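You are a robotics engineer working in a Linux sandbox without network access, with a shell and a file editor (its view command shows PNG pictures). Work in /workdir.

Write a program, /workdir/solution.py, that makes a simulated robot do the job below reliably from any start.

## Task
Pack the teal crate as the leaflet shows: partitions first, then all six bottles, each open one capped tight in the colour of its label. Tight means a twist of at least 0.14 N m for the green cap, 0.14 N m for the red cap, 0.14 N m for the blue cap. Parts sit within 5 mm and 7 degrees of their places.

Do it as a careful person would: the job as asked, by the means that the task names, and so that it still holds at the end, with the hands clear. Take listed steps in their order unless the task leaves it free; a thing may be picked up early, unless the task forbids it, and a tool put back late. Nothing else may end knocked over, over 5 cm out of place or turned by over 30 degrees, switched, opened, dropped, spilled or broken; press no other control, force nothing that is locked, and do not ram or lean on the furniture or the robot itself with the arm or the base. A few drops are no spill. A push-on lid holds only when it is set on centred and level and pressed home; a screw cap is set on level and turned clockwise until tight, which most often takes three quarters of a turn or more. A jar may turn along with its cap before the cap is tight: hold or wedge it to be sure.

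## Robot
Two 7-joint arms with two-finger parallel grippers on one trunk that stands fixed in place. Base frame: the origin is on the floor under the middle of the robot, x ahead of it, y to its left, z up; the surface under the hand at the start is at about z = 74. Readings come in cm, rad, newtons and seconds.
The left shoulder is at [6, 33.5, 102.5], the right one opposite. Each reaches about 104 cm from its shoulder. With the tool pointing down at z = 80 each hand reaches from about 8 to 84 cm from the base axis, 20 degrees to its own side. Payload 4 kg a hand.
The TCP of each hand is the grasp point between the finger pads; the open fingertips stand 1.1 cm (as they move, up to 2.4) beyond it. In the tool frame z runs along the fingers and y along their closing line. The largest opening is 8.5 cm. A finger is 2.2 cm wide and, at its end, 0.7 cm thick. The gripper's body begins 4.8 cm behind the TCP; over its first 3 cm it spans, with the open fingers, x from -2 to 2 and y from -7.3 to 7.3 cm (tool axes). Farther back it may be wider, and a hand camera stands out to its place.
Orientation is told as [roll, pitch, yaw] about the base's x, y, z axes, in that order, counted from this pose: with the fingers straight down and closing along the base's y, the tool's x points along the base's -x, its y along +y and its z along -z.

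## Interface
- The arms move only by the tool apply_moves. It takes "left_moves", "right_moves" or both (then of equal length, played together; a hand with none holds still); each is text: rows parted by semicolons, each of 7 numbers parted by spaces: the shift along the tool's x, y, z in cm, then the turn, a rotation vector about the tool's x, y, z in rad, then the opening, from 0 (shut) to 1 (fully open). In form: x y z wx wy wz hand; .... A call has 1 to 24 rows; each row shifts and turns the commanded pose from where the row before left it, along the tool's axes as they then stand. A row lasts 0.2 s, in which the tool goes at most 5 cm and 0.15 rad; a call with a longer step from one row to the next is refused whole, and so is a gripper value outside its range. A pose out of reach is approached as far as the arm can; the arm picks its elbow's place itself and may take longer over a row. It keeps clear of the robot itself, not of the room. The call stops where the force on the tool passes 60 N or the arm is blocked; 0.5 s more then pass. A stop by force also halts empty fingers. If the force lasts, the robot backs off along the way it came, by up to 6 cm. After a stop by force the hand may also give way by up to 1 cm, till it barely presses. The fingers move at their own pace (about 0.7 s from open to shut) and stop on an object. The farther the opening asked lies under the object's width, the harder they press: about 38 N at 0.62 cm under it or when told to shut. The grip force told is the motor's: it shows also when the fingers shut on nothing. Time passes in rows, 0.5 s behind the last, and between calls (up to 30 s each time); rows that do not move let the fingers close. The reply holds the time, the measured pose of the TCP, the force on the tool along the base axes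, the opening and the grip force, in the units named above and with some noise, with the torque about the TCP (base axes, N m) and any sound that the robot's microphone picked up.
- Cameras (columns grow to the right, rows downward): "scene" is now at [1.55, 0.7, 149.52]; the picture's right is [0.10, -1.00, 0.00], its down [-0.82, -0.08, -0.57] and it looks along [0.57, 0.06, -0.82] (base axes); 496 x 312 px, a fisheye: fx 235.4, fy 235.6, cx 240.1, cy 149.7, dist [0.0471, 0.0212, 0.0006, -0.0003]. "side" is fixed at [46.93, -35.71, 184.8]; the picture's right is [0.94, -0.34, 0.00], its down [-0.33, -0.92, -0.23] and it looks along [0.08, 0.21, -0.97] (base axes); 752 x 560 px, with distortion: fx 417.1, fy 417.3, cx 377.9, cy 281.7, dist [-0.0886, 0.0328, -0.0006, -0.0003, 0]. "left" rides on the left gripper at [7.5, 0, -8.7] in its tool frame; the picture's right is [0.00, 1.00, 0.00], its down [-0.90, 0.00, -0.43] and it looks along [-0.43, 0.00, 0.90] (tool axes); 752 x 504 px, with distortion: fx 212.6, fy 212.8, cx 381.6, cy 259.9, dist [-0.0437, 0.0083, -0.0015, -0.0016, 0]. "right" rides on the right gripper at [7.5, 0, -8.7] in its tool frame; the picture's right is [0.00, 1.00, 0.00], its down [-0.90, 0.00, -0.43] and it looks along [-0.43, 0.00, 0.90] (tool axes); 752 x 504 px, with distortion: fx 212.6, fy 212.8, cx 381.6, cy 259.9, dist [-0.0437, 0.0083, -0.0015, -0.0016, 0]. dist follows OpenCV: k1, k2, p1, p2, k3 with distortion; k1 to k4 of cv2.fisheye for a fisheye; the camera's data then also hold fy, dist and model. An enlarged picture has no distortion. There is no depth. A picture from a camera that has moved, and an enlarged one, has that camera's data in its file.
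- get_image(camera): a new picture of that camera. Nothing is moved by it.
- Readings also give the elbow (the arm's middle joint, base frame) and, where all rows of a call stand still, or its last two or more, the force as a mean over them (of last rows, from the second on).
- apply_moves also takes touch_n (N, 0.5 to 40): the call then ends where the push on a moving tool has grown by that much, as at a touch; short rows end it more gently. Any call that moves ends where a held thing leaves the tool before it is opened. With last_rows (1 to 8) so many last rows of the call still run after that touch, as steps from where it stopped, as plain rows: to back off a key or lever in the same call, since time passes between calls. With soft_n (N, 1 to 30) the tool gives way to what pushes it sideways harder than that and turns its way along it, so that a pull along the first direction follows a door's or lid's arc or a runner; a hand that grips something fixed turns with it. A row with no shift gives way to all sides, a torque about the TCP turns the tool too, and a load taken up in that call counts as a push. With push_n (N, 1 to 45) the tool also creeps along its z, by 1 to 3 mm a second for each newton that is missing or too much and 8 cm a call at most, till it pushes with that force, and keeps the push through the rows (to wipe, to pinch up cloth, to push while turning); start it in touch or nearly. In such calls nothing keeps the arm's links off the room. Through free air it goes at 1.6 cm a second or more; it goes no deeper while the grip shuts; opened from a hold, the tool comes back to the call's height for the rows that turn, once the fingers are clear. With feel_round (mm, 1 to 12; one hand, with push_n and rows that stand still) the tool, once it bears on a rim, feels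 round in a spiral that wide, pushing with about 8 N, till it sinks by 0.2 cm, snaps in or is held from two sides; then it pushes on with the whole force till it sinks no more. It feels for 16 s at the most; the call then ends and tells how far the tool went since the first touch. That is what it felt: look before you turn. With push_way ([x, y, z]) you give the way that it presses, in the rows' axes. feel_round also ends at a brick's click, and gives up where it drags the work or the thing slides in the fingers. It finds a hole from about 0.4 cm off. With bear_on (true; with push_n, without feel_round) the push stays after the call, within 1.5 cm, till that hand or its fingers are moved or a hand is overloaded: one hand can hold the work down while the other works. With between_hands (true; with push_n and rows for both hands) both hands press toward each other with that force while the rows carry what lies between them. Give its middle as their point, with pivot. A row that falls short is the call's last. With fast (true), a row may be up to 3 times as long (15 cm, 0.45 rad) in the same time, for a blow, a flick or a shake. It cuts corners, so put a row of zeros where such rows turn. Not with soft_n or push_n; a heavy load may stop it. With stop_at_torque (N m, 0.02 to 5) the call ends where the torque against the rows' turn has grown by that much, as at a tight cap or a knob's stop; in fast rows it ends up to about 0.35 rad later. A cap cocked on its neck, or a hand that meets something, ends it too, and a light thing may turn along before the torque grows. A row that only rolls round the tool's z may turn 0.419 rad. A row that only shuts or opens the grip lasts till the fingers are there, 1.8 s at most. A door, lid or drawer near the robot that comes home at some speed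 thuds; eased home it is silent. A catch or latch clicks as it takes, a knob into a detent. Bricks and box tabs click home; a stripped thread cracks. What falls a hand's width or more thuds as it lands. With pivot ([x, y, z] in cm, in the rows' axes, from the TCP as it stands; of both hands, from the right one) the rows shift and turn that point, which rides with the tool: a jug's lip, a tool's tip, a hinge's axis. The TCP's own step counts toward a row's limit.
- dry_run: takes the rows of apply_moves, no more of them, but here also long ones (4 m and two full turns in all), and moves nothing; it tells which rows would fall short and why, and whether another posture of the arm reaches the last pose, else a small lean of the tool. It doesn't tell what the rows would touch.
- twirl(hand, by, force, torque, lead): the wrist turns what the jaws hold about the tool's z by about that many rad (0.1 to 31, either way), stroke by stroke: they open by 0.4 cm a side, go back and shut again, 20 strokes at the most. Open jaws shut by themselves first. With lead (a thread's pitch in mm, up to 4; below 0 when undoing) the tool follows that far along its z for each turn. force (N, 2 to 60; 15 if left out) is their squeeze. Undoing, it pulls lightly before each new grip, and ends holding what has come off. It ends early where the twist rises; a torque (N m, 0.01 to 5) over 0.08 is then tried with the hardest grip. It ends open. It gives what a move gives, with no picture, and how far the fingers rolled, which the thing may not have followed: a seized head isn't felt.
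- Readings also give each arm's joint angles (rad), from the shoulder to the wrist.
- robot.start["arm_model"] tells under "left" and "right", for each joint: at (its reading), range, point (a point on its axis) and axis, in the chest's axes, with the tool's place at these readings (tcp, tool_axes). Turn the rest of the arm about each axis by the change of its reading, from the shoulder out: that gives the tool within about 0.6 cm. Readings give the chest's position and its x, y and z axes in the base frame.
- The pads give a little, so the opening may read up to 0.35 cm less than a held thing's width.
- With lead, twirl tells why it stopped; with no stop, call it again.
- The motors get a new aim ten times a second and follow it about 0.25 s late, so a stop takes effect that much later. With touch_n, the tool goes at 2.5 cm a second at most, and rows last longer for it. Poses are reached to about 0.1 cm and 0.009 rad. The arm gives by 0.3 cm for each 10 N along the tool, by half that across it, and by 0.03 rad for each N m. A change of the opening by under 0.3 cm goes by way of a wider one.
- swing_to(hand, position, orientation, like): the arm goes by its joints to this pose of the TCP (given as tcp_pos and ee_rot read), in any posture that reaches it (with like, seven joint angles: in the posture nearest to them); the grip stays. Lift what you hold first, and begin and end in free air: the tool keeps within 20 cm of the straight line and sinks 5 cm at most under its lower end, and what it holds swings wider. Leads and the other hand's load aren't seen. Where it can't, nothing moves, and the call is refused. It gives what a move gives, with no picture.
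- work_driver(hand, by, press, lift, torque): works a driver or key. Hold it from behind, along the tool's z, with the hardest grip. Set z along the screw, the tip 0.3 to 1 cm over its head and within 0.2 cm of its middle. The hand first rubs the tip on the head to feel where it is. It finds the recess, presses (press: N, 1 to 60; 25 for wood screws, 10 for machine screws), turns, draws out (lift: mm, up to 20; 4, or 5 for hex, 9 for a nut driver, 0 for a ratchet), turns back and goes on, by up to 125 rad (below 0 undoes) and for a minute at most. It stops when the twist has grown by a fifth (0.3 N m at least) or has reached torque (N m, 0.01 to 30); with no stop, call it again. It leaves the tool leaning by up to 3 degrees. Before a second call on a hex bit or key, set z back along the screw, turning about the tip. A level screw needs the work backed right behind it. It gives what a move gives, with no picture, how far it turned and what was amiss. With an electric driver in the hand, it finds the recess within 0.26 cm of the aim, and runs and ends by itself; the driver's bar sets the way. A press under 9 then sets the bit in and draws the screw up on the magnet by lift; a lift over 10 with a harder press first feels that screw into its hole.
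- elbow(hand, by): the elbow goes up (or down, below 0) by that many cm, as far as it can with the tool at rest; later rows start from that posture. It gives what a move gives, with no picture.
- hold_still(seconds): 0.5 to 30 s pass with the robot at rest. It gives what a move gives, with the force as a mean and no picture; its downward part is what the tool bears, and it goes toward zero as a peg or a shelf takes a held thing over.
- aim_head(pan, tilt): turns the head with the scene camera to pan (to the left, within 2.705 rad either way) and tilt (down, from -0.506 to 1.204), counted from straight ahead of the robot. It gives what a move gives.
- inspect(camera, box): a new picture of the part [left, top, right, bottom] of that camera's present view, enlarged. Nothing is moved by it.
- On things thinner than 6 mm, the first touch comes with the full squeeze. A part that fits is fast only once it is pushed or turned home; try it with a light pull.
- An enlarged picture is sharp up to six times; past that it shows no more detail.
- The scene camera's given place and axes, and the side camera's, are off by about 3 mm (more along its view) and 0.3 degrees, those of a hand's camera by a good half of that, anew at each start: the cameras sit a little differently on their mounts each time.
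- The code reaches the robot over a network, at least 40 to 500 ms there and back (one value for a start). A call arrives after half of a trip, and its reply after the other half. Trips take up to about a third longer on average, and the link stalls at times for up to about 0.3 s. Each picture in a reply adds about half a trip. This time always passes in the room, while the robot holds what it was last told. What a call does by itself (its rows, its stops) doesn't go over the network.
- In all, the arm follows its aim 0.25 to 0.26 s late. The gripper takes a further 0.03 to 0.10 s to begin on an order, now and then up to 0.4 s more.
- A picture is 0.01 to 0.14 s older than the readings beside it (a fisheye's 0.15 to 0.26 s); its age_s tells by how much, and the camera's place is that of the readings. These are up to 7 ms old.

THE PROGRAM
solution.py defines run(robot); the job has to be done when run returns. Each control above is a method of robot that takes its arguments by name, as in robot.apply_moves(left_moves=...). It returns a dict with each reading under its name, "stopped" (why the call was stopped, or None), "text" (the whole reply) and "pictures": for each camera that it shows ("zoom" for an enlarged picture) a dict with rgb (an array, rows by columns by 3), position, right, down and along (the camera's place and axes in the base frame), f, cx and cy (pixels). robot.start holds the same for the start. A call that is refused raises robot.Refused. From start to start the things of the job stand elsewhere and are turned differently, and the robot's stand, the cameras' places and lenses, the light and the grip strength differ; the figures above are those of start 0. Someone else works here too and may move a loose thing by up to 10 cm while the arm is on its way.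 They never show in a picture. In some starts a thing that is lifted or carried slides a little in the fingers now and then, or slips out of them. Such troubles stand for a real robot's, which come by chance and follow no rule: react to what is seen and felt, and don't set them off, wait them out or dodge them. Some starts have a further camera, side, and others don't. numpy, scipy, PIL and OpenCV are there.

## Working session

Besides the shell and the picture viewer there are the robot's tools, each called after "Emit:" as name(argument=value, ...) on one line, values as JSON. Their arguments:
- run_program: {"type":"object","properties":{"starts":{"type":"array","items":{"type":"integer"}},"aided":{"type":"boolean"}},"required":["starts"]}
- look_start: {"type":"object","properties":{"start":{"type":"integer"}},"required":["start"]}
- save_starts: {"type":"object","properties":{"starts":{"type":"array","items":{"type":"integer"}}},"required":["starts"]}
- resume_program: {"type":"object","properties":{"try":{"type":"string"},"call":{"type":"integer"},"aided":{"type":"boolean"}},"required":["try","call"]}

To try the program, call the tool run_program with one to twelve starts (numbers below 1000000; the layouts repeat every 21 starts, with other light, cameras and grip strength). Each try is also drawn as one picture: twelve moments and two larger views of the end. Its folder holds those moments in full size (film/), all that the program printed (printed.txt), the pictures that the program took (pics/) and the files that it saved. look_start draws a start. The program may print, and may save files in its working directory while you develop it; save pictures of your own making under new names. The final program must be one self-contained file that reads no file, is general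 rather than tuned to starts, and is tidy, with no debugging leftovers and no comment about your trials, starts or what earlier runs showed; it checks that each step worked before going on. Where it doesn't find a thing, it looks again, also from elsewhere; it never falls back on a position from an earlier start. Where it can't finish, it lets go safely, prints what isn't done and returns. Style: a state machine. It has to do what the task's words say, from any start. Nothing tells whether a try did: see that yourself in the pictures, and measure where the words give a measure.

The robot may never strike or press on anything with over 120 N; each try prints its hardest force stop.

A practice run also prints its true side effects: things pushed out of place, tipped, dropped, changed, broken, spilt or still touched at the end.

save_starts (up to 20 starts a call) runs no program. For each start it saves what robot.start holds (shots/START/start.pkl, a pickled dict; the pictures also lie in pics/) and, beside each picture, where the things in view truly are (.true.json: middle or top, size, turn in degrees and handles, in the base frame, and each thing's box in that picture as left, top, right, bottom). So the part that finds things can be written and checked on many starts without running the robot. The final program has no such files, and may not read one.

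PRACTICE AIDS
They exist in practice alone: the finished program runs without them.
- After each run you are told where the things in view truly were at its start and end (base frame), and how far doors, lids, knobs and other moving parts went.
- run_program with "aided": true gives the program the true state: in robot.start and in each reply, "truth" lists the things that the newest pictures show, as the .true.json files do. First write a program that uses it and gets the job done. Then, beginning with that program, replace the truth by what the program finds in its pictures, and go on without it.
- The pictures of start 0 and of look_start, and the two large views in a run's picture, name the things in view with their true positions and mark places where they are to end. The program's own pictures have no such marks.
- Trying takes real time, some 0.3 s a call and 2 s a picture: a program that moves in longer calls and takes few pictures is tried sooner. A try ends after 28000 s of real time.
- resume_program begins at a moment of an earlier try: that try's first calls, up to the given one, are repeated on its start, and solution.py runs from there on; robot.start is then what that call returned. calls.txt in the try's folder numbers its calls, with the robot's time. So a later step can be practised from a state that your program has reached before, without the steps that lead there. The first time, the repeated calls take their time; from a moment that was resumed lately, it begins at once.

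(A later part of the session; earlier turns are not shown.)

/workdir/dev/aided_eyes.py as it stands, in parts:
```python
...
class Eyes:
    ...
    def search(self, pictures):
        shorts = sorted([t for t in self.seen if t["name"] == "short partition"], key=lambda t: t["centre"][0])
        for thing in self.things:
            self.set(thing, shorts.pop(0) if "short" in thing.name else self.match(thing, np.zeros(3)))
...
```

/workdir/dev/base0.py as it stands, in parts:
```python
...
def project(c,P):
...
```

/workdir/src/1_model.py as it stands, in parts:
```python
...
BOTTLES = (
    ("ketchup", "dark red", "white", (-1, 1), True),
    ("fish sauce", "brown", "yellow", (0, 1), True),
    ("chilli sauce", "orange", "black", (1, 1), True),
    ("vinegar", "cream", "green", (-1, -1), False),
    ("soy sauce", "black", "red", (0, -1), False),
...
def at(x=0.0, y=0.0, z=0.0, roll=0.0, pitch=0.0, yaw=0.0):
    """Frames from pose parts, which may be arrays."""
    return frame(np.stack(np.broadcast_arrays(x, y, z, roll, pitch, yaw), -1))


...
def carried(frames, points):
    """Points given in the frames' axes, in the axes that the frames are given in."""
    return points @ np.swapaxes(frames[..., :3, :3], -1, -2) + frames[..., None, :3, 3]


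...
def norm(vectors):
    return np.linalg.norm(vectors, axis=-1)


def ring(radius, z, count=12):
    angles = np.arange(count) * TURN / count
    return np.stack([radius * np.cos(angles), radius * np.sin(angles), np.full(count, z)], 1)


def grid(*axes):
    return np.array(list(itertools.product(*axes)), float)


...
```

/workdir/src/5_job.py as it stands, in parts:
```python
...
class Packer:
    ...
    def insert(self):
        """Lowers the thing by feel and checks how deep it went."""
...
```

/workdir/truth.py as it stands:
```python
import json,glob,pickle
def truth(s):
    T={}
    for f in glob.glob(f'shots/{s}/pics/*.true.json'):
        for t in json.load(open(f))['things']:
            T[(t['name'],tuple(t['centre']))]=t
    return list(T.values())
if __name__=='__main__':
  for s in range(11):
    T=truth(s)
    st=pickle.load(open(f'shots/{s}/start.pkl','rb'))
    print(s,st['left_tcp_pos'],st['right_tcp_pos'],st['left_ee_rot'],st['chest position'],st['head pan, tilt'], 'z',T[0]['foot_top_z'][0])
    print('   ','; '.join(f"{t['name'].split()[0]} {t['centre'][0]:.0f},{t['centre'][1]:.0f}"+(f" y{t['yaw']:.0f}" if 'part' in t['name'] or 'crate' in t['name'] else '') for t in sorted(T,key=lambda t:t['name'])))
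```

Emit:
run_program(starts=[0,1,2], aided=true)

```text
start 0: the program ran to its end; ended at 354 s after 190 calls; force stops 0; side effects: sealed fish sauce on the floor; picture: runs/015_start0/film.png
truly, at the start (base frame, cm): refill crate middle [55.8, -3.1, 77.4], turned 141.0 degrees; long partition middle [75.5, 20.3, 77.6], turned -70.0 degrees; short partition middle [67.7, 19.6, 77.6], turned -70.0 degrees; short partition middle [72.6, 17.1, 77.6], turned -70.0 degrees; ketchup bottle middle [60.2, 41.1, 81.2], turned 128.0 degrees; fish sauce bottle middle [54.9, -24.5, 81.2], turned 137.0 degrees; chilli sauce bottle middle [51.1, 17.9, 81.2], turned -31.0 degrees; vinegar bottle middle [84.9, -32.2, 81.0], turned -37.0 degrees; soy sauce bottle middle [73.0, 2.9, 81.0], turned -70.0 degrees; cooking oil bottle middle [68.8, -50.3, 81.0], turned 22.0 degrees; green cap middle [62.3, -44.9, 74.8], turned -9.0 degrees; red cap middle [49.7, -37.0, 74.8], turned 55.0 degrees; blue cap middle [71.3, -4.7, 74.8], turned -30.0 degrees; partition holder middle [72.0, 19.0, 75.0], turned -70.0 degrees
truly, at the end (base frame, cm): refill crate middle [56.2, -2.1, 77.4], turned 146.0 degrees; long partition middle [56.2, -2.2, 77.5], turned -34.0 degrees; short partition middle [54.0, -0.7, 77.5], turned -125.0 degrees; short partition middle [58.4, -3.7, 77.5], turned -124.0 degrees; ketchup bottle middle [53.4, 3.2, 81.7], turned 136.0 degrees; fish sauce bottle middle [-48.6, -63.0, 2.3], turned 19.0 degrees; chilli sauce bottle middle [51.1, 17.9, 81.2], turned -31.0 degrees; vinegar bottle middle [84.9, -32.2, 81.0], turned -37.0 degrees; soy sauce bottle middle [73.0, 2.9, 81.0], turned -70.0 degrees; cooking oil bottle middle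 [68.8, -50.3, 81.0], turned 22.0 degrees; green cap middle [62.3, -44.9, 74.8], turned -9.0 degrees; red cap middle [49.7, -37.0, 74.8], turned 55.0 degrees; blue cap middle [71.3, -4.7, 74.8], turned -30.0 degrees
 much as was asked; the commanded pose now lies on the row's line, as far along as the tool got
PLACED first short partition left [2.7 0.  3.5] tilt 0 t 195.7 real 211
  in hand gripped second short partition [-0.03 -0.03 -0.05] tilt 0 expected 0.2 w 0.3 t 215.1
  in hand lifted second short partition [ 0.    0.06 -0.  ] tilt 2 expected 2.2 w 0.3 t 219.0
  in hand entry second short partition [ 0.   -0.   -0.02] tilt 0 expected 0.1 w 0.3 t 224.2
short 0.08 stopped in row 21 (left hand): the force on the tool changed by as much as was asked; the commanded pose now lies on the row's line, as far along as the tool got
PLACED second short partition left [-2.76  0.08  3.5 ] tilt 0 t 241.0 real 271
  in hand gripped ketchup bottle [-0.05  0.03 -0.07] tilt 0 expected 0.2 w 3.13 t 258.4
  in hand lifted ketchup bottle [-0.13  0.06 -0.09] tilt 0 expected 0.2 w 3.13 t 262.1
ketchup bottle: the left hand did not get through: stopped in row 9 (left hand): the held thing left the tool; the commanded pose is now the measured one
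RECOVER [ 56.74  22.75 104.56   0.    -0.     3.4 ] 0.0 264.9
    {'name': 'ketchup bottle', 'centre': [58.6, 32.6, 81.2], 'size': [4.6, 4.6, 14.3], 'yaw': 132.0, 'tilt': 0, 'foot_top_z': [74.0, 88.3]}
MOVED ketchup bottle [60.2  41.1  74.05  0.    0.    0.  ] [58.6  32.6  74.05  0.    0.    0.  ] 0
  in hand gripped ketchup bottle [-0.05  0.05 -0.08] tilt 0 expected 0.2 w 3.12 t 282.5
  in hand lifted ketchup bottle [-0.01  0.05 -0.17] tilt 0 expected 0.1 w 3.12 t 286.2
  in hand entry ketchup bottle [ 0.02  0.16 -0.09] tilt 0 expected 0.3 w 3.12 t 289.8
short 0.05 stopped in row 19 (left hand): the force on the tool changed by as much as was asked; the commanded pose now lies on the row's line, as far along as the tool got
PLACED ketchup bottle left [ 5.47 -2.78  7.7 ] tilt 0 t 315.2 real 361
  in hand gripped fish sauce bottle [-0.06  0.07 -0.08] tilt 0 expected 0.3 w 3.13 t 345.8
  in hand lifted fish sauce bottle [-0.01  0.05 -0.12] tilt 0 expected 0.2 w 3.13 t 349.5
fish sauce bottle: the right hand did not get through: stopped in row 7 (right hand): the held thing left the tool; the commanded pose is now the measured one
RECOVER [ 55.84 -11.15 104.75   0.    -0.18   6.03] 0.0 351.8
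    {'name': 'fish sauce bottle', 'centre': [41.7, -12.5, 76.3], 'size': [4.6, 4.6, 14.3], 'yaw': -176.0, 'tilt': 90, 'foot_top_z': [73.4, 79.2]}
MOVED fish sauce bottle [ 54.9  -24.5   74.05   0.     0.     0.  ] [-43.3  -61.2   -4.85   0.     0.     0.  ] 90

start 1: the program ran to its end; ended at 1168 s after 595 calls; force stops 0; side effects: none; picture: runs/015_start1/film.png
truly, at the start (base frame, cm): refill crate middle [55.7, 3.6, 77.4], turned -172.0 degrees; long partition middle [69.0, 29.0, 77.6], turned -78.0 degrees; short partition middle [61.2, 29.3, 77.6], turned -78.0 degrees; short partition middle [65.7, 26.2, 77.6], turned -78.0 degrees; ketchup bottle middle [47.7, 44.5, 81.2], turned -157.0 degrees; fish sauce bottle middle [47.9, 30.7, 81.2], turned 75.0 degrees; chilli sauce bottle middle [60.3, 48.7, 81.2], turned 154.0 degrees; vinegar bottle middle [56.8, -8.7, 81.0], turned -159.0 degrees; soy sauce bottle middle [54.6, -25.4, 81.0], turned 105.0 degrees; cooking oil bottle middle [49.3, -15.2, 81.0], turned 79.0 degrees; green cap middle [66.7, -8.0, 74.8], turned -23.0 degrees; red cap middle [74.4, -12.3, 74.8], turned -42.0 degrees; blue cap middle [73.0, -29.2, 74.8], turned 132.0 degrees; partition holder middle [65.3, 28.2, 75.0], turned -78.0 degrees
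truly, at the end (base frame, cm): refill crate middle [55.6, 3.7, 77.4], turned -172.0 degrees; long partition middle [55.6, 3.6, 77.5], turned 8.0 degrees; short partition middle [58.3, 4.0, 77.5], turned -81.0 degrees; short partition middle [53.0, 3.3, 77.5], turned -82.0 degrees; ketchup bottle middle [61.4, 1.8, 81.7], turned -157.0 degrees; fish sauce bottle middle [55.9, 1.1, 81.7], turned 75.0 degrees; chilli sauce bottle middle [50.7, 0.3, 81.7], turned 156.0 degrees; vinegar bottle middle [60.3, 6.8, 81.5], turned -96.0 degrees; soy sauce bottle middle [55.3, 6.1, 81.5], turned 163.0 degrees; cooking oil bottle middle [49.7, 5.2, 81.5], turned 129.0 degrees; green cap middle [60.3, 6.8, 88.0], turned -139.0 degrees; red cap middle [55.3, 6.1, 88.0], turned -148.0 degrees; blue cap middle [49.7, 5.2, 88.0], turned 18.0 degrees
 0.15  0.16 -0.22 -0.   -0.01  0.01]
turned 1.83 sunk 1.06 None [-0.2   0.9   8.   -0.06 -0.09  0.06] [ 0.   -0.1  -1.06  0.    0.   -0.  ]
turned 2.3 sunk 0.97 None [ 2.    2.    7.6  -0.07 -0.1   0.07] [ 0.4   0.34 -0.97  0.    0.02  0.  ]
PLACED red cap right [-0.14 -2.4  14.  ] tilt 0 t 805.7 real 1069
  in hand gripped blue cap [-0.01 -0.01 -0.01] tilt 0 expected 0.3 w 3.14 t 828.2
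  in hand lifted blue cap [ 0.08 -0.12 -0.14] tilt 1 expected 0.7 w 3.14 t 832.7
  in hand entry blue cap [ 0.04  0.02 -0.02] tilt 0 expected 0.4 w 3.14 t 840.8
short 0.51 stopped in row 15 (right hand): the force on the tool changed by as much as was asked; the commanded pose now lies on the row's line, as far along as the tool got
arc [np.float64(1.0471975511965976), np.float64(-5.235987755982988)]
turned 0.83 sunk 0.28 None [-0.4   0.3   7.7  -0.1   0.01  0.02] [ 0.06  0.11 -0.28  0.   -0.   -0.01]
turned 1.83 sunk 1.07 None [-0.1   0.    7.3   0.   -0.04  0.06] [-0.   -0.07 -1.07  0.    0.    0.01]
turned 2.3 sunk 0.89 None [ 1.1   1.2   8.2  -0.07 -0.26  0.09] [ 0.08  0.02 -0.89  0.01  0.    0.  ]
PLACED blue cap right [ 5.62 -2.41 14.  ] tilt 0 t 915.0 real 1234
holder width 3.38 [ 0.5  -0.4   0.4  -0.02  0.01 -0.03]
  twist 0.18 [-1.4  -1.    0.6   3.12 14.9 ] -0.14
  twist 0.25 [ 0.5   0.6   0.3   3.12 15.3 ] -0.2
  twist 0.28 [-0.4  -0.2  -0.3   3.12 14.8 ] -0.22
  twist 0.33 [-0.9  -1.6  -0.3   3.18 15.5 ] -0.28
holder width 3.4 [ 0.1   0.2   0.3  -0.02  0.   -0.01]
  twist 0.16 [ 0.8  -1.7   0.4   3.13 14.7 ] -0.17
  twist 0.17 [-1.4  -2.1   0.1   3.13 14.6 ] -0.18
  twist 0.23 [-1.   -0.7  -0.8   3.13 13.9 ] -0.22
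  twist 0.26 [-1.9  -0.3   1.4   3.13 14.5 ] -0.23
  twist 0.27 [-1.1  -1.4   0.1   3.13 14.2 ] -0.28
MOVED cooking oil bottle [49.9  5.7 74.5  0.   0.   0. ] [49.7  5.3 74.5  0.   0.   0. ] 0
holder width 3.41 [-0.3   0.1   1.1  -0.02  0.    0.05]
  twist 0.11 [-2.6  -0.8  -0.5   3.12 12.4 ] -0.07
  twist 0.19 [-1.3  -1.3  -0.3   3.12 12.1 ] -0.15
  twist 0.22 [ 0.4   0.8  -2.4   3.12 11.9 ] -0.19
  twist 0.28 [-1.8  -1.6  -0.1   3.12 11.9 ] -0.25
  twist 0.24 [-0.4  -2.6  -0.6   3.16 12.7 ] -0.21
  twist 0.15 [-0.3  -0.5   0.1   3.11 11.3 ] -0.15
  twist 0.21 [-1.8  -1.6   0.3   3.11 11.2 ] -0.18
  twist 0.22 [ 1.   -2.9   0.2   3.17 12.7 ] -0.1
  twist 0.18 [ 0.1  -1.1  -0.3   3.12 12.3 ] -0.17
  twist 0.3 [-2.5  -1.8   0.    3.12 11.  ] -0.16
  twist 0.3 [ 0.   -3.2   0.3   3.14 12.8 ] -0.2
PLACED crate left [0.  0.  3.4] tilt 0 t 1167.9 real 1620

start 2: the program ran to its end; ended at 823 s after 463 calls; force stops 0; side effects: none; picture: runs/015_start2/film.png
truly, at the start (base frame, cm): refill crate middle [67.9, -2.0, 77.4], turned 170.0 degrees; long partition middle [72.6, 16.9, 77.6], turned -104.0 degrees; short partition middle [65.7, 20.7, 77.6], turned -104.0 degrees; short partition middle [68.4, 15.9, 77.6], turned -104.0 degrees; ketchup bottle middle [76.0, 37.9, 81.2], turned 27.0 degrees; fish sauce bottle middle [52.5, 20.3, 81.2], turned 46.0 degrees; chilli sauce bottle middle [54.3, 34.3, 81.2], turned -7.0 degrees; vinegar bottle middle [57.2, -53.6, 81.0], turned -36.0 degrees; soy sauce bottle middle [75.9, -22.5, 81.0], turned -3.0 degrees; cooking oil bottle middle [66.2, -41.0, 81.0], turned -145.0 degrees; green cap middle [46.3, -32.0, 74.8], turned -6.0 degrees; red cap middle [57.6, -39.6, 74.8], turned 29.0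 degrees; blue cap middle [79.5, -38.3, 74.8], turned 67.0 degrees; partition holder middle [68.9, 17.8, 75.0], turned -104.0 degrees
truly, at the end (base frame, cm): refill crate middle [68.0, -2.0, 77.4], turned 170.0 degrees; long partition middle [68.0, -1.9, 77.5], turned 170.0 degrees; short partition middle [65.4, -1.5, 77.5], turned -100.0 degrees; short partition middle [70.7, -2.5, 77.5], turned -100.0 degrees; ketchup bottle middle [63.3, 1.7, 81.7], turned 23.0 degrees; fish sauce bottle middle [68.5, 0.7, 81.7], turned 45.0 degrees; chilli sauce bottle middle [73.7, -0.2, 81.7], turned -37.0 degrees; vinegar bottle middle [62.0, -3.7, 81.5], turned 19.0 degrees; soy sauce bottle middle [67.7, -4.8, 81.5], turned 48.0 degrees; cooking oil bottle middle [72.9, -5.5, 81.5], turned -145.0 degrees; green cap middle [62.0, -3.7, 88.0], turned -111.0 degrees; red cap middle [67.7, -4.8, 88.0], turned -79.0 degrees; blue cap middle [85.7, -26.6, 74.8], turned -138.0 degrees; leaflet middle [93.0, -3.1, 87.3], turned -94.0 degrees
 563.5
short -0.03 stopped in row 19 (right hand): the force on the tool changed by as much as was asked; the commanded pose now lies on the row's line, as far along as the tool got
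PLACED cooking oil bottle right [-5.53  2.58  7.5 ] tilt 0 t 590.9 real 744
  in hand gripped green cap [-0.1   0.03  0.04] tilt 0 expected 0.0 w 3.18 t 617.9
  in hand lifted green cap [-0.08  0.02  0.01] tilt 0 expected 0.0 w 3.18 t 621.7
  in hand entry green cap [-0.02  0.01  0.1 ] tilt 0 expected 0.1 w 3.18 t 627.5
short 0.42 stopped in row 16 (right hand): the force on the tool changed by as much as was asked; the commanded pose now lies on the row's line, as far along as the tool got
arc [np.float64(1.308996938995747), np.float64(-4.974188368183839)]
turned 0.79 sunk 0.22 None [ 1.1  -1.2   7.3  -0.02  0.02  0.  ] [ 0.16  0.06 -0.22  0.   -0.01  0.01]
turned 1.79 sunk 1.1 None [-1.2   0.2   7.6   0.08  0.09  0.03] [-0.13 -0.01 -1.1   0.   -0.    0.  ]
turned 2.3 sunk 1.02 None [ 0.5  -1.6   8.6  -0.1   0.01  0.07] [ 0.17  0.09 -1.02 -0.    0.01 -0.  ]
PLACED green cap right [ 5.61  2.72 14.  ] tilt 0 t 695.3 real 906
  in hand gripped red cap [0.09 0.   0.  ] tilt 0 expected 0.3 w 3.12 t 717.9
  in hand lifted red cap [ 0.    0.01 -0.04] tilt 0 expected 0.3 w 3.12 t 721.6
  in hand entry red cap [-0.   -0.01  0.  ] tilt 0 expected 0.0 w 3.12 t 728.0
short 0.46 stopped in row 16 (right hand): the force on the tool changed by as much as was asked; the commanded pose now lies on the row's line, as far along as the tool got
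arc [np.float64(1.0471975511965976), np.float64(-4.71238898038469)]
turned 0.75 sunk 0.22 None [-0.9  -0.4   7.   -0.1   0.16 -0.01] [-0.    0.11 -0.22 -0.    0.   -0.  ]
turned 1.67 sunk 1.12 None [ 0.2   0.2   7.6  -0.02  0.02  0.08] [ 0.06 -0.   -1.12 -0.   -0.   -0.  ]
turned 2.3 sunk 1.05 None [ 0.5   0.2   9.1  -0.05  0.    0.07] [ 0.16 -0.07 -1.05  0.    0.    0.  ]
PLACED red cap right [-0.19  2.81 14.  ] tilt 0 t 794.7 real 1074
  in hand gripped blue cap [-0.03 -0.01  0.03] tilt 0 expected 0.2 w 3.14 t 816.4
blue cap: the right hand did not get through: stopped in row 15 (right hand): the held thing left the tool; the commanded pose is now the measured one
RECOVER [ 79.42 -38.85  92.82   0.09   0.32   4.21] 0.0 820.5
    {'name': 'blue cap', 'centre': [85.7, -26.6, 74.8], 'size': [3.2, 3.2, 1.6], 'yaw': -138.0, 'tilt': 180, 'foot_top_z': [74.0, 75.6]}
MOVED blue cap [ 79.5 -38.3  74.    0.    0.    0. ] [ 85.7 -26.6  74.    0.    0.    0. ] 180
```

```bash
cd /workdir; for r in runs/015_start*; do echo $r; grep -E "MOVED|RECOVER|arc|turned|twist|holder" $r/printed.txt | grep -vE "twist|arc" | cut -c1-150 | head -14;  grep "in hand" $r/printed.txt | python3 -c "
import sys,re
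import numpy as np
for l in sys.stdin:
    v=np.array(re.search(r'\[(.*?)\]',l).group(1).split(),float)
    if np.abs(v).max()>0.19: print(l.strip())
"; done; cat runs/015_start0/pics/$(ls runs/015_start0/pics | grep json | grep -v true | tail -1) | head -c 600
```

```text
runs/015_start0
RECOVER [ 56.74  22.75 104.56   0.    -0.     3.4 ] 0.0 264.9
MOVED ketchup bottle [60.2  41.1  74.05  0.    0.    0.  ] [58.6  32.6  74.05  0.    0.    0.  ] 0
RECOVER [ 55.84 -11.15 104.75   0.    -0.18   6.03] 0.0 351.8
MOVED fish sauce bottle [ 54.9  -24.5   74.05   0.     0.     0.  ] [-43.3  -61.2   -4.85   0.     0.     0.  ] 90
runs/015_start1
turned 0.79 sunk 0.26 None [-1.3  -0.6   7.8  -0.17  0.12  0.05] [-0.03  0.13 -0.26 -0.   -0.    0.  ]
turned 1.75 sunk 1.1 None [-1.2   0.5   8.1  -0.07  0.    0.06] [ 0.07  0.09 -1.1   0.    0.   -0.  ]
turned 2.3 sunk 1.11 None [ 0.4  -0.4   7.    0.13  0.11  0.06] [-0.02  0.25 -1.11 -0.    0.   -0.  ]
turned 0.83 sunk 0.22 None [ 1.4   1.4   6.3   0.07 -0.04 -0.01] [ 0.15  0.16 -0.22 -0.   -0.01  0.01]
turned 1.83 sunk 1.06 None [-0.2   0.9   8.   -0.06 -0.09  0.06] [ 0.   -0.1  -1.06  0.    0.   -0.  ]
turned 2.3 sunk 0.97 None [ 2.    2.    7.6  -0.07 -0.1   0.07] [ 0.4   0.34 -0.97  0.    0.02  0.  ]
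turned 0.83 sunk 0.28 None [-0.4   0.3   7.7  -0.1   0.01  0.02] [ 0.06  0.11 -0.28  0.   -0.   -0.01]
turned 1.83 sunk 1.07 None [-0.1   0.    7.3   0.   -0.04  0.06] [-0.   -0.07 -1.07  0.    0.    0.01]
turned 2.3 sunk 0.89 None [ 1.1   1.2   8.2  -0.07 -0.26  0.09] [ 0.08  0.02 -0.89  0.01  0.    0.  ]
holder width 3.38 [ 0.5  -0.4   0.4  -0.02  0.01 -0.03]
holder width 3.4 [ 0.1   0.2   0.3  -0.02  0.   -0.01]
MOVED cooking oil bottle [49.9  5.7 74.5  0.   0.   0. ] [49.7  5.3 74.5  0.   0.   0. ] 0
holder width 3.41 [-0.3   0.1   1.1  -0.02  0.    0.05]
in hand entry chilli sauce bottle [ 0.15  0.03 -0.44] tilt 1 expected 0.2 w 3.12 t 402.0
runs/015_start2
RECOVER [75.58 37.52 99.78 -0.   -0.32  0.52] 0.0 277.0
MOVED ketchup bottle [76.   37.9  74.05  0.    0.    0.  ] [75.7  38.1  74.05  0.    0.    0.  ] 0
RECOVER [ 52.1   20.18 100.16  -0.    -0.32   0.  ] 0.0 343.2
turned 0.79 sunk 0.22 None [ 1.1  -1.2   7.3  -0.02  0.02  0.  ] [ 0.16  0.06 -0.22  0.   -0.01  0.01]
turned 1.79 sunk 1.1 None [-1.2   0.2   7.6   0.08  0.09  0.03] [-0.13 -0.01 -1.1   0.   -0.    0.  ]
turned 2.3 sunk 1.02 None [ 0.5  -1.6   8.6  -0.1   0.01  0.07] [ 0.17  0.09 -1.02 -0.    0.01 -0.  ]
turned 0.75 sunk 0.22 None [-0.9  -0.4   7.   -0.1   0.16 -0.01] [-0.    0.11 -0.22 -0.    0.   -0.  ]
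turned 1.67 sunk 1.12 None [ 0.2   0.2   7.6  -0.02  0.02  0.08] [ 0.06 -0.   -1.12 -0.   -0.   -0.  ]
turned 2.3 sunk 1.05 None [ 0.5   0.2   9.1  -0.05  0.    0.07] [ 0.16 -0.07 -1.05  0.    0.    0.  ]
RECOVER [ 79.42 -38.85  92.82   0.09   0.32   4.21] 0.0 820.5
MOVED blue cap [ 79.5 -38.3  74.    0.    0.    0. ] [ 85.7 -26.6  74.    0.    0.    0. ] 180
{"position": [47.34, -9.13, 112.04], "right": [0.2601, 0.9655, 0.0027], "down": [0.7835, -0.2127, 0.5838], "along": [0.5643, -0.1497, -0.8119], "f": 772.7, "cx": 772.8, "cy": 460.9, "age_s": 0.021}
```

View /workdir/runs/015_start1/film.png

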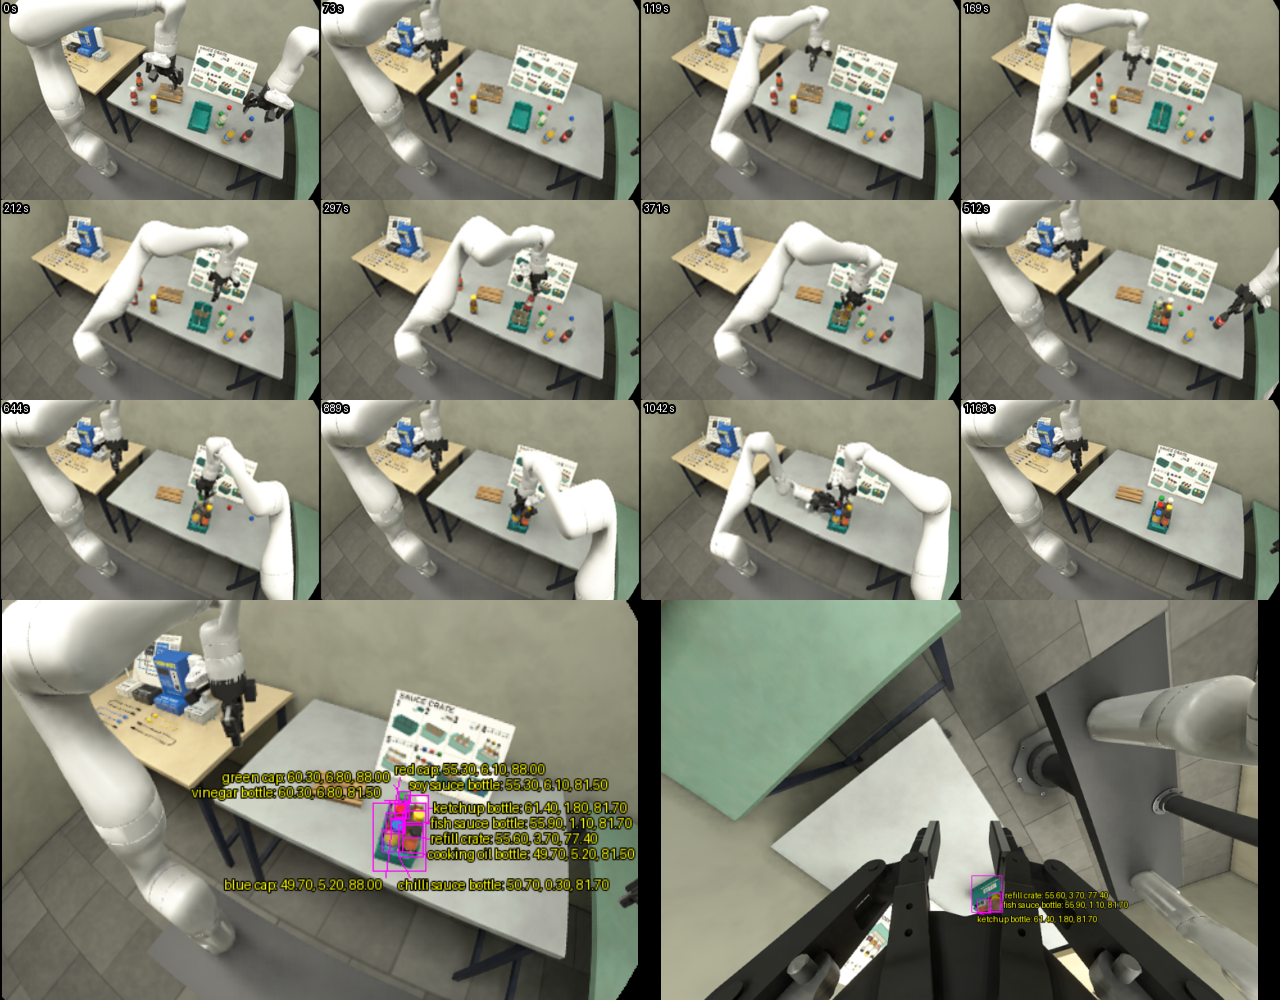

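```bash
cd /workdir; cat > dev/logs.py <<'EOF'
import pickle,cv2,numpy as np
def load(run):
    L=[];f=open(f'/workdir/runs/{run}/log.pkl','rb')
    while True:
        try: L.append(pickle.load(f))
        except EOFError: return L
def rgb(e): return cv2.imdecode(e['pic']['rgb'],cv2.IMREAD_COLOR)
def sheet(ims,out,cols=3,scale=0.6,labels=None):
    ims=[cv2.resize(i,None,fx=scale,fy=scale,interpolation=cv2.INTER_AREA) for i in ims]
    h=max(i.shape[0] for i in ims);w=max(i.shape[1] for i in ims)
    o=np.zeros((h*((len(ims)+cols-1)//cols),w*cols,3),np.uint8)
    for k,i in enumerate(ims):
        y,x=h*(k//cols),w*(k%cols);o[y:y+i.shape[0],x:x+i.shape[1]]=i
        if labels: cv2.putText(o,labels[k],(x+3,y+14),0,0.45,(255,0,255),1)
    cv2.imwrite(out,o[...,::-1])
EOF
python3 - <<'EOF'
import sys;sys.path.insert(0,'dev')
from logs import *
L=load('015_start1')
print([(i,e['tag'],(e['name'] or '')[:6]) for i,e in enumerate(L)])
idx=[0,1,2,12,13,14,17,18,26]
sheet([rgb(L[i]) for i in idx],'tmp/m.png',3,0.6,[f"{i} {L[i]['tag']} {L[i]['name']}" for i in idx])
EOF
```

```text
[(0, 'survey', ''), (1, 'survey', ''), (2, 'survey', ''), (3, 'survey', ''), (4, 'calib', 'crate'), (5, 'calib', 'crate'), (6, 'calib', 'crate'), (7, 'calib', 'crate'), (8, 'calib', 'crate'), (9, 'calib', 'crate'), (10, 'calib', 'crate'), (11, 'calib', 'crate'), (12, 'locate', 'long p'), (13, 'locate', 'long p'), (14, 'gripped', 'long p'), (15, 'lifted', 'long p'), (16, 'locate', 'crate'), (17, 'entry', 'long p'), (18, 'other', 'long p'), (19, 'locate', 'crate'), (20, 'check', 'long p'), (21, 'locate', 'first '), (22, 'locate', 'first '), (23, 'gripped', 'first '), (24, 'lifted', 'first '), (25, 'locate', 'crate'), (26, 'entry', 'first '), (27, 'other', 'first '), (28, 'locate', 'crate'), (29, 'check',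 'first '), (30, 'locate', 'second'), (31, 'locate', 'second'), (32, 'gripped', 'second'), (33, 'lifted', 'second'), (34, 'locate', 'crate'), (35, 'entry', 'second'), (36, 'other', 'second'), (37, 'locate', 'crate'), (38, 'check', 'second'), (39, 'locate', 'ketchu'), (40, 'locate', 'ketchu'), (41, 'gripped', 'ketchu'), (42, 'lifted', 'ketchu'), (43, 'locate', 'crate'), (44, 'entry', 'ketchu'), (45, 'check', 'ketchu'), (46, 'locate', 'fish s'), (47, 'locate', 'fish s'), (48, 'gripped', 'fish s'), (49, 'lifted', 'fish s'), (50, 'locate', 'crate'), (51, 'entry', 'fish s'), (52, 'check', 'fish s'), (53, 'locate', 'chilli'), (54, 'locate', 'chilli'), (55, 'gripped', 'chilli'), (56, 'lifted', 'chilli'), (57, 'locate', 'crate'), (58, 'entry', 'chilli'), (59, 'check', 'chilli'), (60, 'locate', 'vinega'), (61, 'locate', 'vinega'), (62, 'gripped', 'vinega'), (63, 'lifted', 'vinega'), (64, 'locate', 'crate'), (65, 'entry', 'vinega'), (66, 'check', 'vinega'), (67, 'locate', 'soy sa'), (68, 'locate', 'soy sa'), (69, 'gripped', 'soy sa'), (70, 'lifted', 'soy sa'), (71, 'locate', 'crate'), (72, 'entry', 'soy sa'), (73, 'check', 'soy sa'), (74, 'locate', 'cookin'), (75, 'locate', 'cookin'), (76, 'gripped', 'cookin'), (77, 'lifted', 'cookin'), (78, 'locate', 'crate'), (79, 'entry', 'cookin'), (80, 'check', 'cookin'), (81, 'locate', 'green '), (82, 'locate', 'green '), (83, 'gripped', 'green '), (84, 'lifted', 'green '), (85, 'locate', 'crate'), (86, 'locate', 'vinega'), (87, 'entry', 'green '), (88, 'check', 'green '), (89, 'locate', 'red ca'), (90, 'locate', 'red ca'), (91, 'gripped', 'red ca'), (92, 'lifted', 'red ca'), (93, 'locate', 'crate'), (94, 'locate', 'soy sa'), (95, 'entry', 'red ca'), (96, 'check', 'red ca'), (97, 'locate', 'blue c'), (98, 'locate', 'blue c'), (99, 'gripped',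 'blue c'), (100, 'lifted', 'blue c'), (101, 'locate', 'crate'), (102, 'locate', 'cookin'), (103, 'entry', 'blue c'), (104, 'check', 'blue c'), (105, 'locate', 'vinega'), (106, 'locate', 'vinega'), (107, 'locate', 'soy sa'), (108, 'locate', 'soy sa'), (109, 'locate', 'cookin'), (110, 'locate', 'cookin'), (111, 'check', 'crate')]
```

View /workdir/tmp/m.png

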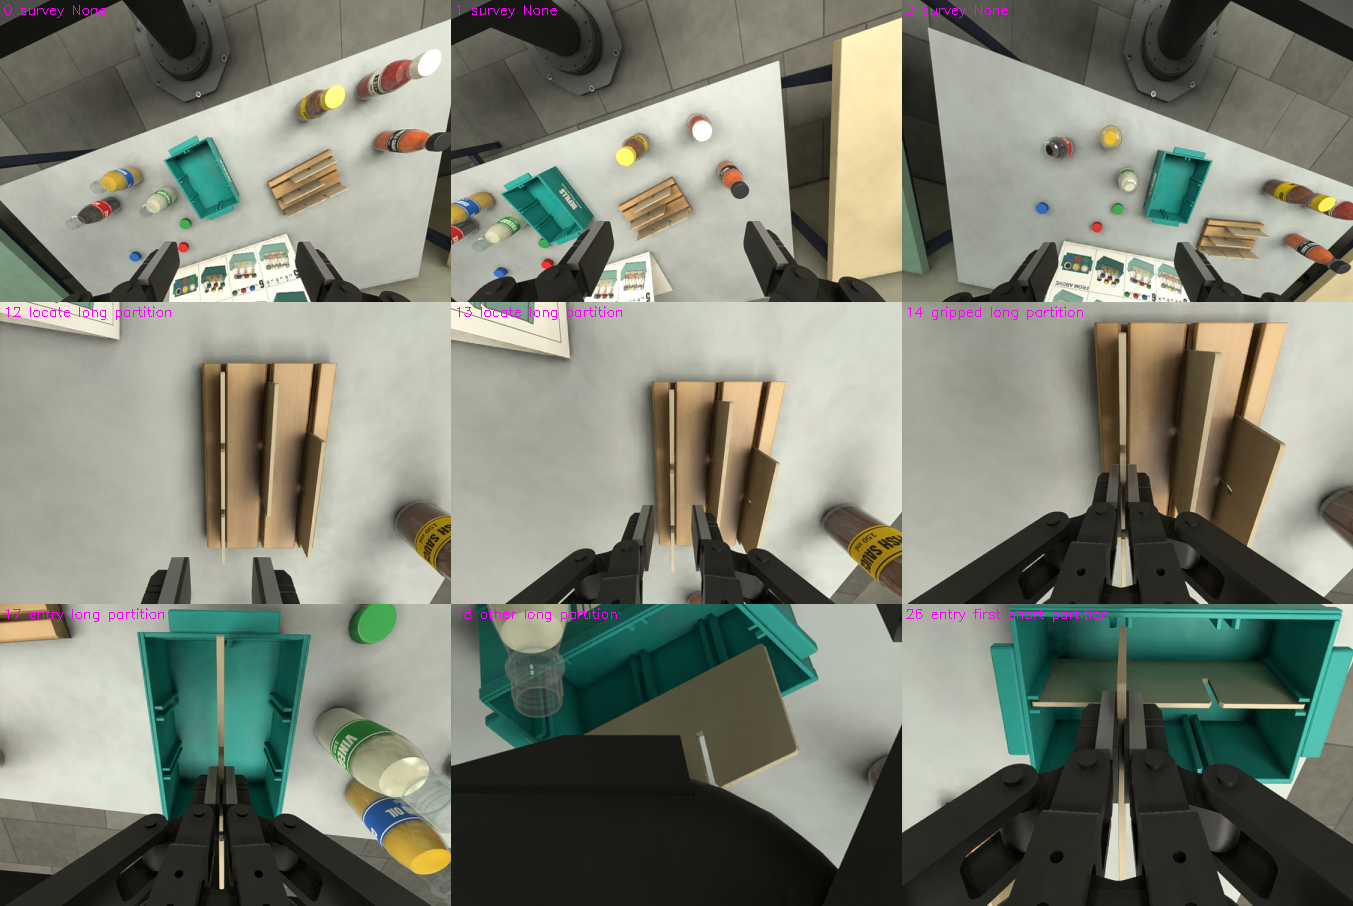

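```bash
cd /workdir; python3 - <<'EOF'
import sys;sys.path.insert(0,'dev')
from logs import *
L=load('015_start1')
idx=[40,42,57,61,63,68,70,78,82,84,94,101,103,107,108,111]
sheet([rgb(L[i]) for i in idx],'tmp/m.png',4,0.5,[f"{i} {L[i]['tag']} {L[i]['name']}" for i in idx])
EOF
```

```text
(no output)
```

View /workdir/tmp/m.png

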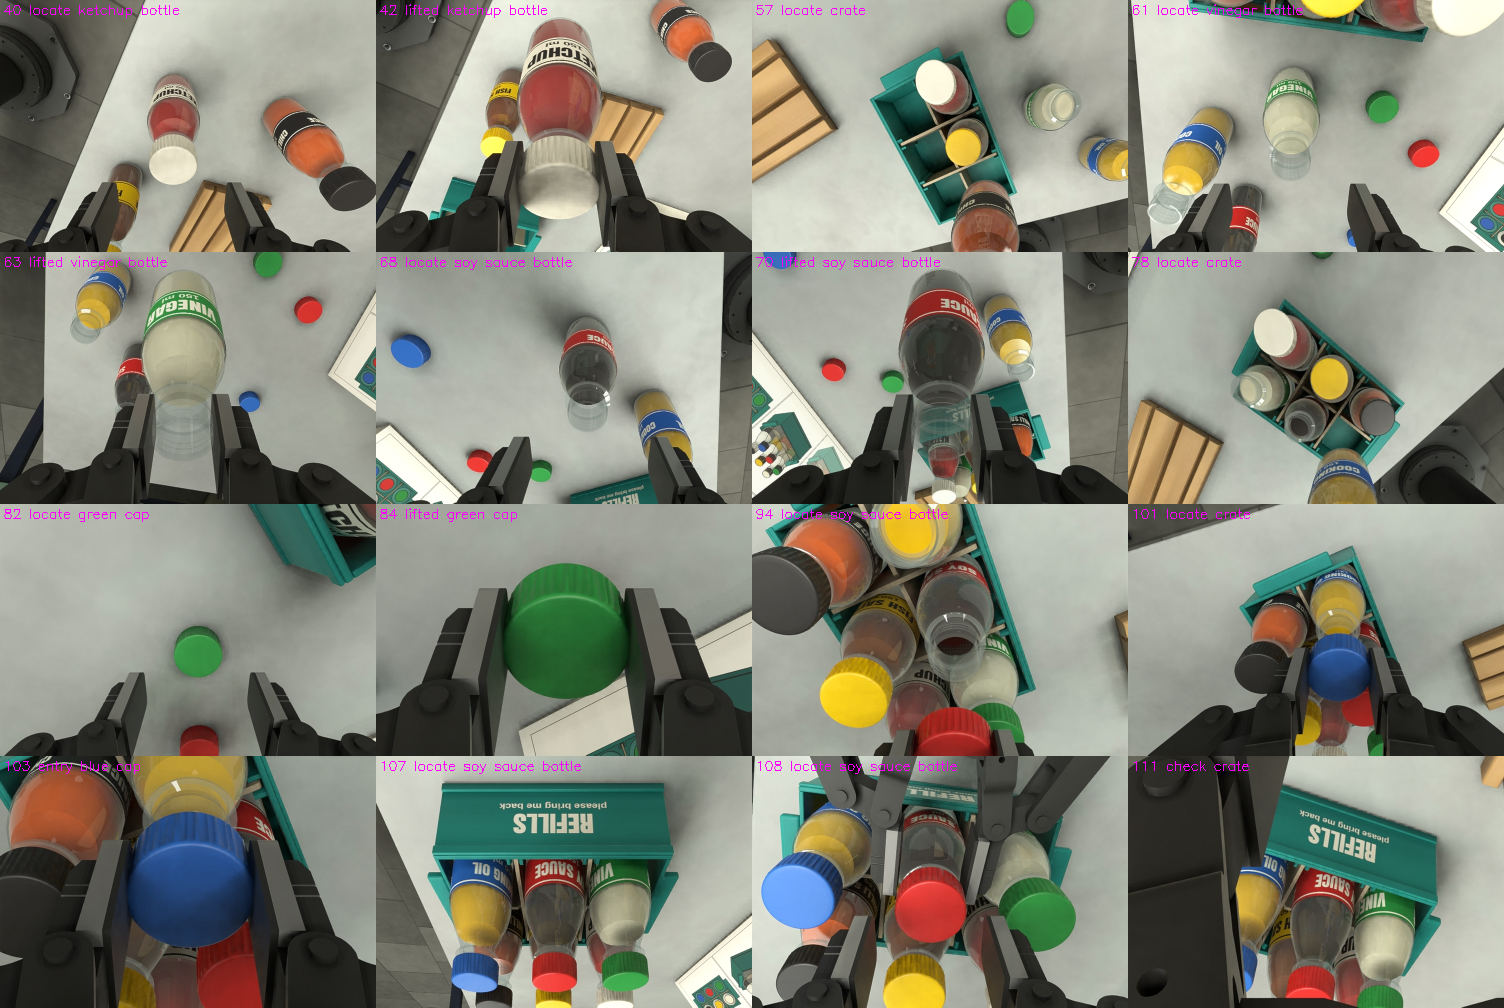

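Emit:
save_starts(starts=[21,22,23,24,25,26,27,28,29,30,31,42,43,44,45,46,47,48,49,50])

```text
shots/21: start.pkl, pics/000_scene.true.json, pics/000_right.true.json, pics/000_left.true.json, pics/000_side.true.json
shots/22: start.pkl, pics/000_scene.true.json, pics/000_right.true.json, pics/000_left.true.json, pics/000_side.true.json
shots/23: start.pkl, pics/000_scene.true.json, pics/000_right.true.json, pics/000_left.true.json, pics/000_side.true.json
shots/24: start.pkl, pics/000_scene.true.json, pics/000_right.true.json, pics/000_left.true.json, pics/000_side.true.json
shots/25: start.pkl, pics/000_scene.true.json, pics/000_right.true.json, pics/000_left.true.json, pics/000_side.true.json
shots/26: start.pkl, pics/000_scene.true.json, pics/000_right.true.json, pics/000_left.true.json, pics/000_side.true.json
shots/27: start.pkl, pics/000_scene.true.json, pics/000_right.true.json, pics/000_left.true.json, pics/000_side.true.json
shots/28: start.pkl, pics/000_scene.true.json, pics/000_right.true.json, pics/000_left.true.json, pics/000_side.true.json
shots/29: start.pkl, pics/000_scene.true.json, pics/000_right.true.json, pics/000_left.true.json, pics/000_side.true.json
shots/30: start.pkl, pics/000_scene.true.json, pics/000_right.true.json, pics/000_left.true.json, pics/000_side.true.json
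shots/31: start.pkl, pics/000_scene.true.json, pics/000_right.true.json, pics/000_left.true.json, pics/000_side.true.json
shots/42: start.pkl, pics/000_scene.true.json, pics/000_right.true.json, pics/000_left.true.json, pics/000_side.true.json
shots/43: start.pkl, pics/000_scene.true.json, pics/000_right.true.json, pics/000_left.true.json, pics/000_side.true.json
shots/44: start.pkl, pics/000_scene.true.json, pics/000_right.true.json, pics/000_left.true.json, pics/000_side.true.json
shots/45: start.pkl, pics/000_scene.true.json, pics/000_right.true.json, pics/000_left.true.json, pics/000_side.true.json
shots/46: start.pkl, pics/000_scene.true.json, pics/000_right.true.json, pics/000_left.true.json, pics/000_side.true.json
shots/47: start.pkl, pics/000_scene.true.json, pics/000_right.true.json, pics/000_left.true.json, pics/000_side.true.json
shots/48: start.pkl, pics/000_scene.true.json, pics/000_right.true.json, pics/000_left.true.json, pics/000_side.true.json
shots/49: start.pkl, pics/000_scene.true.json, pics/000_right.true.json, pics/000_left.true.json, pics/000_side.true.json
shots/50: start.pkl, pics/000_scene.true.json, pics/000_right.true.json, pics/000_left.true.json, pics/000_side.true.json
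```

```bash
cd /workdir; cat > dev/colstat.py <<'EOF'
import sys;sys.path.insert(0,'dev');sys.path.insert(0,'.')
from logs import *
from base0 import project
from truth import truth
import glob,collections
exec(open('src/1_model.py').read())
np.set_printoptions(precision=2,suppress=True,linewidth=170)
B={n+' bottle':(c,l,cap) for n,c,l,_,cap in BOTTLES}
def px(p,im,P):
    P=np.atleast_2d(P);uv=project(p,P);ok=(uv>2).all(1)&(uv[:,0]<im.shape[1]-3)&(uv[:,1]<im.shape[0]-3)&((P-p['position'])@p['along']>3)
    uv=np.round(uv[ok]).astype(int);return im[uv[:,1],uv[:,0]].astype(float)
def table(p,im):
    c=px(p,im,grid(np.arange(42,86,1.),np.arange(-52,46,1.),[74]))
    if len(c)<30: return None
    m=c.mean(1);g=c[(np.ptp(c,axis=1)<0.25*m)&(m>70)]
    if len(g)<20: return None
    return np.median(g[g.mean(1)>np.percentile(g.mean(1),40)],0)
def samples(p,im,T):
    out=[]
    for t in T:
        c=np.array(t['centre']);d=p['position']-c;a=np.arctan2(d[1],d[0])+np.linspace(-.7,.7,9);u=np.c_[np.cos(a),np.sin(a),0*a];f=c-[0,0,t['size'][2]/2]
        if t['tilt']>3: continue
        n=t['name'];steep=np.degrees(np.arctan2(d[2],norm(d[:2])))
        if n in B and steep<78:
            ring_=lambda r,zs:np.vstack([f+r*u+[0,0,z] for z in zs])
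            out+=[('L '+B[n][1],px(p,im,ring_(2.3,(7.2,6.6)))),('C '+B[n][0],px(p,im,ring_(2.0,(8.8,9.4))))]
            if f[2]<74.2: out+=[('D '+B[n][0],px(p,im,ring_(2.15,(2,3))))]
        if n in B and B[n][2]: out+=[('T '+B[n][1],px(p,im,f+ring(0.8,14.3))),('S '+B[n][1],px(p,im,f+1.6*u+[0,0,13.5]))]
        if n.endswith('cap'): out+=[('T '+n.split()[0],px(p,im,f+ring(0.8,1.6)))]+([('S '+n.split()[0],px(p,im,f+1.6*u+[0,0,.8]))] if steep<70 else [])
        F=at(*f,yaw=np.radians(t['yaw']))
        if 'crate' in n: out+=[('T teal',px(p,im,carried(F,grid((-8.9,8.9),(-2,0,2),[6])))),('S teal',px(p,im,carried(F,grid((-6,-1,1,6),(-5.25,5.25),[3.5]))))]
        if 'holder' in n: out+=[('T wood',px(p,im,carried(F,grid((-7.5,-4,4,7.5),(-4.8,-1.9,1.9,4.8),[2]))))]
        if 'partition' in n and 'holder' not in n:
            out+=[('S tan',px(p,im,carried(F,grid((-4,-1.5,1.5,4),[0],[4.8]))))] if abs(d@F[:3,1])>0.3*norm(d) else []
            if p['f']/norm(d)>20: out+=[('T tan',px(p,im,carried(F,grid((-4,-1.5,1.5,4),[0],[6]))))]
    return out
def feat(c):
    r,g,b=c.T;m=c.max(1);x=r-(g+b)/2;y=(g-b)*.866
    return np.c_[np.degrees(np.arctan2(y,x)),np.hypot(x,y)/(m+0.1),m]
S=collections.defaultdict(list)
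def add(p,im,T,g):
    for k,c in samples(p,im,T):
        if len(c)>3:
            f=feat(c/g);S[k].append(f[np.argsort(f[:,1])[int(len(f)*(0.3 if k[2:] in('white','black') else .65))]])
if __name__=='__main__':
  for r in sys.argv[1:]:
    L=load(r);G=collections.defaultdict(list)
    for e in L:
        im=rgb(e);g=table(e['pic'],im)
        if g is not None: G[e['arm']].append(np.r_[g[[0,2]]/g[1],g[1]]);add(e['pic'],im,e['truth'],g)
    for k,v in G.items(): print(r,k,np.percentile(v,[5,50,95],axis=0).T.ravel())
  tb=[]
  for s in sorted(int(x.split('/')[1]) for x in glob.glob('shots/*')):
    st=pickle.load(open(f'shots/{s}/start.pkl','rb'));T=truth(s)
    for c in('left','right','scene'):
        p=st['pictures'][c];g=table(p,p['rgb']);tb.append(np.r_[g[[0,2]]/g[1],g[1]]);add(p,p['rgb'],T,g)
  print('table',np.percentile(tb,[0,10,50,90,100],axis=0).T)
  for k in sorted(S,key=lambda k:k[2:]+k[0]):
    v=np.array(S[k]);print(k.ljust(11),len(v),'hue',np.percentile(v[:,0],[15,50,85]).round(),'sat',np.percentile(v[:,1],[15,50,85]),'val',np.percentile(v[:,2],[15,50,85]))
EOF
python3 dev/colstat.py 015_start0 015_start1 015_start2
```

```text
015_start0 left [  0.94   0.95   0.96   0.95   0.96   0.96 150.2  166.   183.25]
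015_start0 right [  0.95   0.96   0.97   0.95   0.95   0.96 157.4  161.   181.  ]
015_start1 left [  0.98   0.99   1.     0.92   0.93   0.94 180.1  206.5  233.85]
015_start1 right [  0.96   0.98   0.98   0.93   0.94   0.95 153.68 186.   208.1 ]
015_start2 left [  1.01   1.01   1.02   0.94   0.95   0.96 144.95 157.5  171.  ]
015_start2 right [  1.     1.01   1.01   0.95   0.96   0.96 134.93 152.   168.75]
table [[  0.89   0.95   0.99   1.04   1.1 ]
 [  0.89   0.91   0.95   1.     1.05]
 [ 94.   145.2  162.   186.   229.  ]]
C black     162 hue [13. 31. 51.] sat [0.03 0.05 0.07] val [0.32 0.36 0.41]
D black     152 hue [14. 39. 62.] sat [0.02 0.03 0.04] val [0.29 0.35 0.5 ]
L black     192 hue [15. 29. 45.] sat [0.05 0.08 0.19] val [0.21 0.49 0.83]
S black     148 hue [ 5. 19. 39.] sat [0.03 0.05 0.16] val [0.19 0.24 0.39]
T black     134 hue [-32.   0.  32.] sat [0.02 0.03 0.04] val [0.27 0.32 0.44]
L blue      167 hue [-142. -140. -127.] sat [0.17 0.35 0.53] val [0.49 0.69 0.89]
S blue      153 hue [-140. -139.   31.] sat [0.14 0.51 0.55] val [0.5  0.63 0.76]
T blue      158 hue [-141. -140. -137.] sat [0.44 0.57 0.59] val [0.74 1.07 1.17]
C brown     181 hue [15. 18. 23.] sat [0.22 0.33 0.37] val [0.43 0.55 0.62]
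D brown     155 hue [16. 20. 34.] sat [0.15 0.21 0.26] val [0.42 0.51 0.65]
C cream     164 hue [45. 52. 58.] sat [0.11 0.12 0.13] val [0.63 0.91 1.04]
D cream     129 hue [49. 55. 69.] sat [0.09 0.11 0.12] val [0.64 0.77 0.87]
C dark red  181 hue [1. 2. 5.] sat [0.33 0.49 0.53] val [0.56 0.76 0.85]
D dark red  131 hue [ 1.  3. 14.] sat [0.16 0.37 0.44] val [0.56 0.64 0.76]
C gold      158 hue [42. 44. 45.] sat [0.39 0.53 0.55] val [0.62 0.94 1.05]
D gold      142 hue [41. 42. 43.] sat [0.34 0.44 0.48] val [0.68 0.77 0.84]
L green     166 hue [ 95. 121. 127.] sat [0.15 0.28 0.46] val [0.46 0.64 0.81]
S green     156 hue [124. 129. 131.] sat [0.29 0.44 0.48] val [0.37 0.47 0.65]
T green     165 hue [128. 129. 130.] sat [0.43 0.49 0.51] val [0.69 0.85 0.95]
C orange    180 hue [14. 15. 16.] sat [0.46 0.55 0.58] val [0.67 0.97 1.09]
D orange    155 hue [12. 13. 14.] sat [0.3  0.44 0.5 ] val [0.68 0.79 0.87]
L red       180 hue [1. 3. 7.] sat [0.34 0.48 0.67] val [0.56 0.85 1.05]
S red       151 hue [0. 1. 2.] sat [0.46 0.63 0.67] val [0.58 0.69 0.87]
T red       151 hue [0. 1. 1.] sat [0.58 0.68 0.71] val [0.93 1.17 1.3 ]
S tan       379 hue [31. 33. 37.] sat [0.16 0.22 0.24] val [0.47 0.74 0.85]
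T tan       153 hue [31. 36. 57.] sat [0.12 0.18 0.39] val [0.23 0.69 1.11]
S teal      248 hue [171. 176. 177.] sat [0.37 0.62 0.67] val [0.38 0.5  0.62]
T teal      216 hue [176. 177. 178.] sat [0.53 0.58 0.61] val [0.66 0.78 0.86]
L white     190 hue [22. 35. 48.] sat [0.06 0.08 0.12] val [0.54 0.87 1.1 ]
S white     173 hue [24. 38. 45.] sat [0.07 0.09 0.12] val [0.74 1.01 1.17]
T white     162 hue [22. 33. 41.] sat [0.03 0.06 0.07] val [1.04 1.39 1.51]
T wood      201 hue [29. 32. 34.] sat [0.31 0.34 0.36] val [0.64 0.96 1.09]
L yellow    189 hue [43. 47. 49.] sat [0.46 0.66 0.72] val [0.48 0.79 1.03]
S yellow    172 hue [44. 47. 48.] sat [0.55 0.7  0.75] val [0.75 0.99 1.11]
T yellow    164 hue [47. 49. 53.] sat [0.55 0.7  0.76] val [1.1  1.41 1.53]
```

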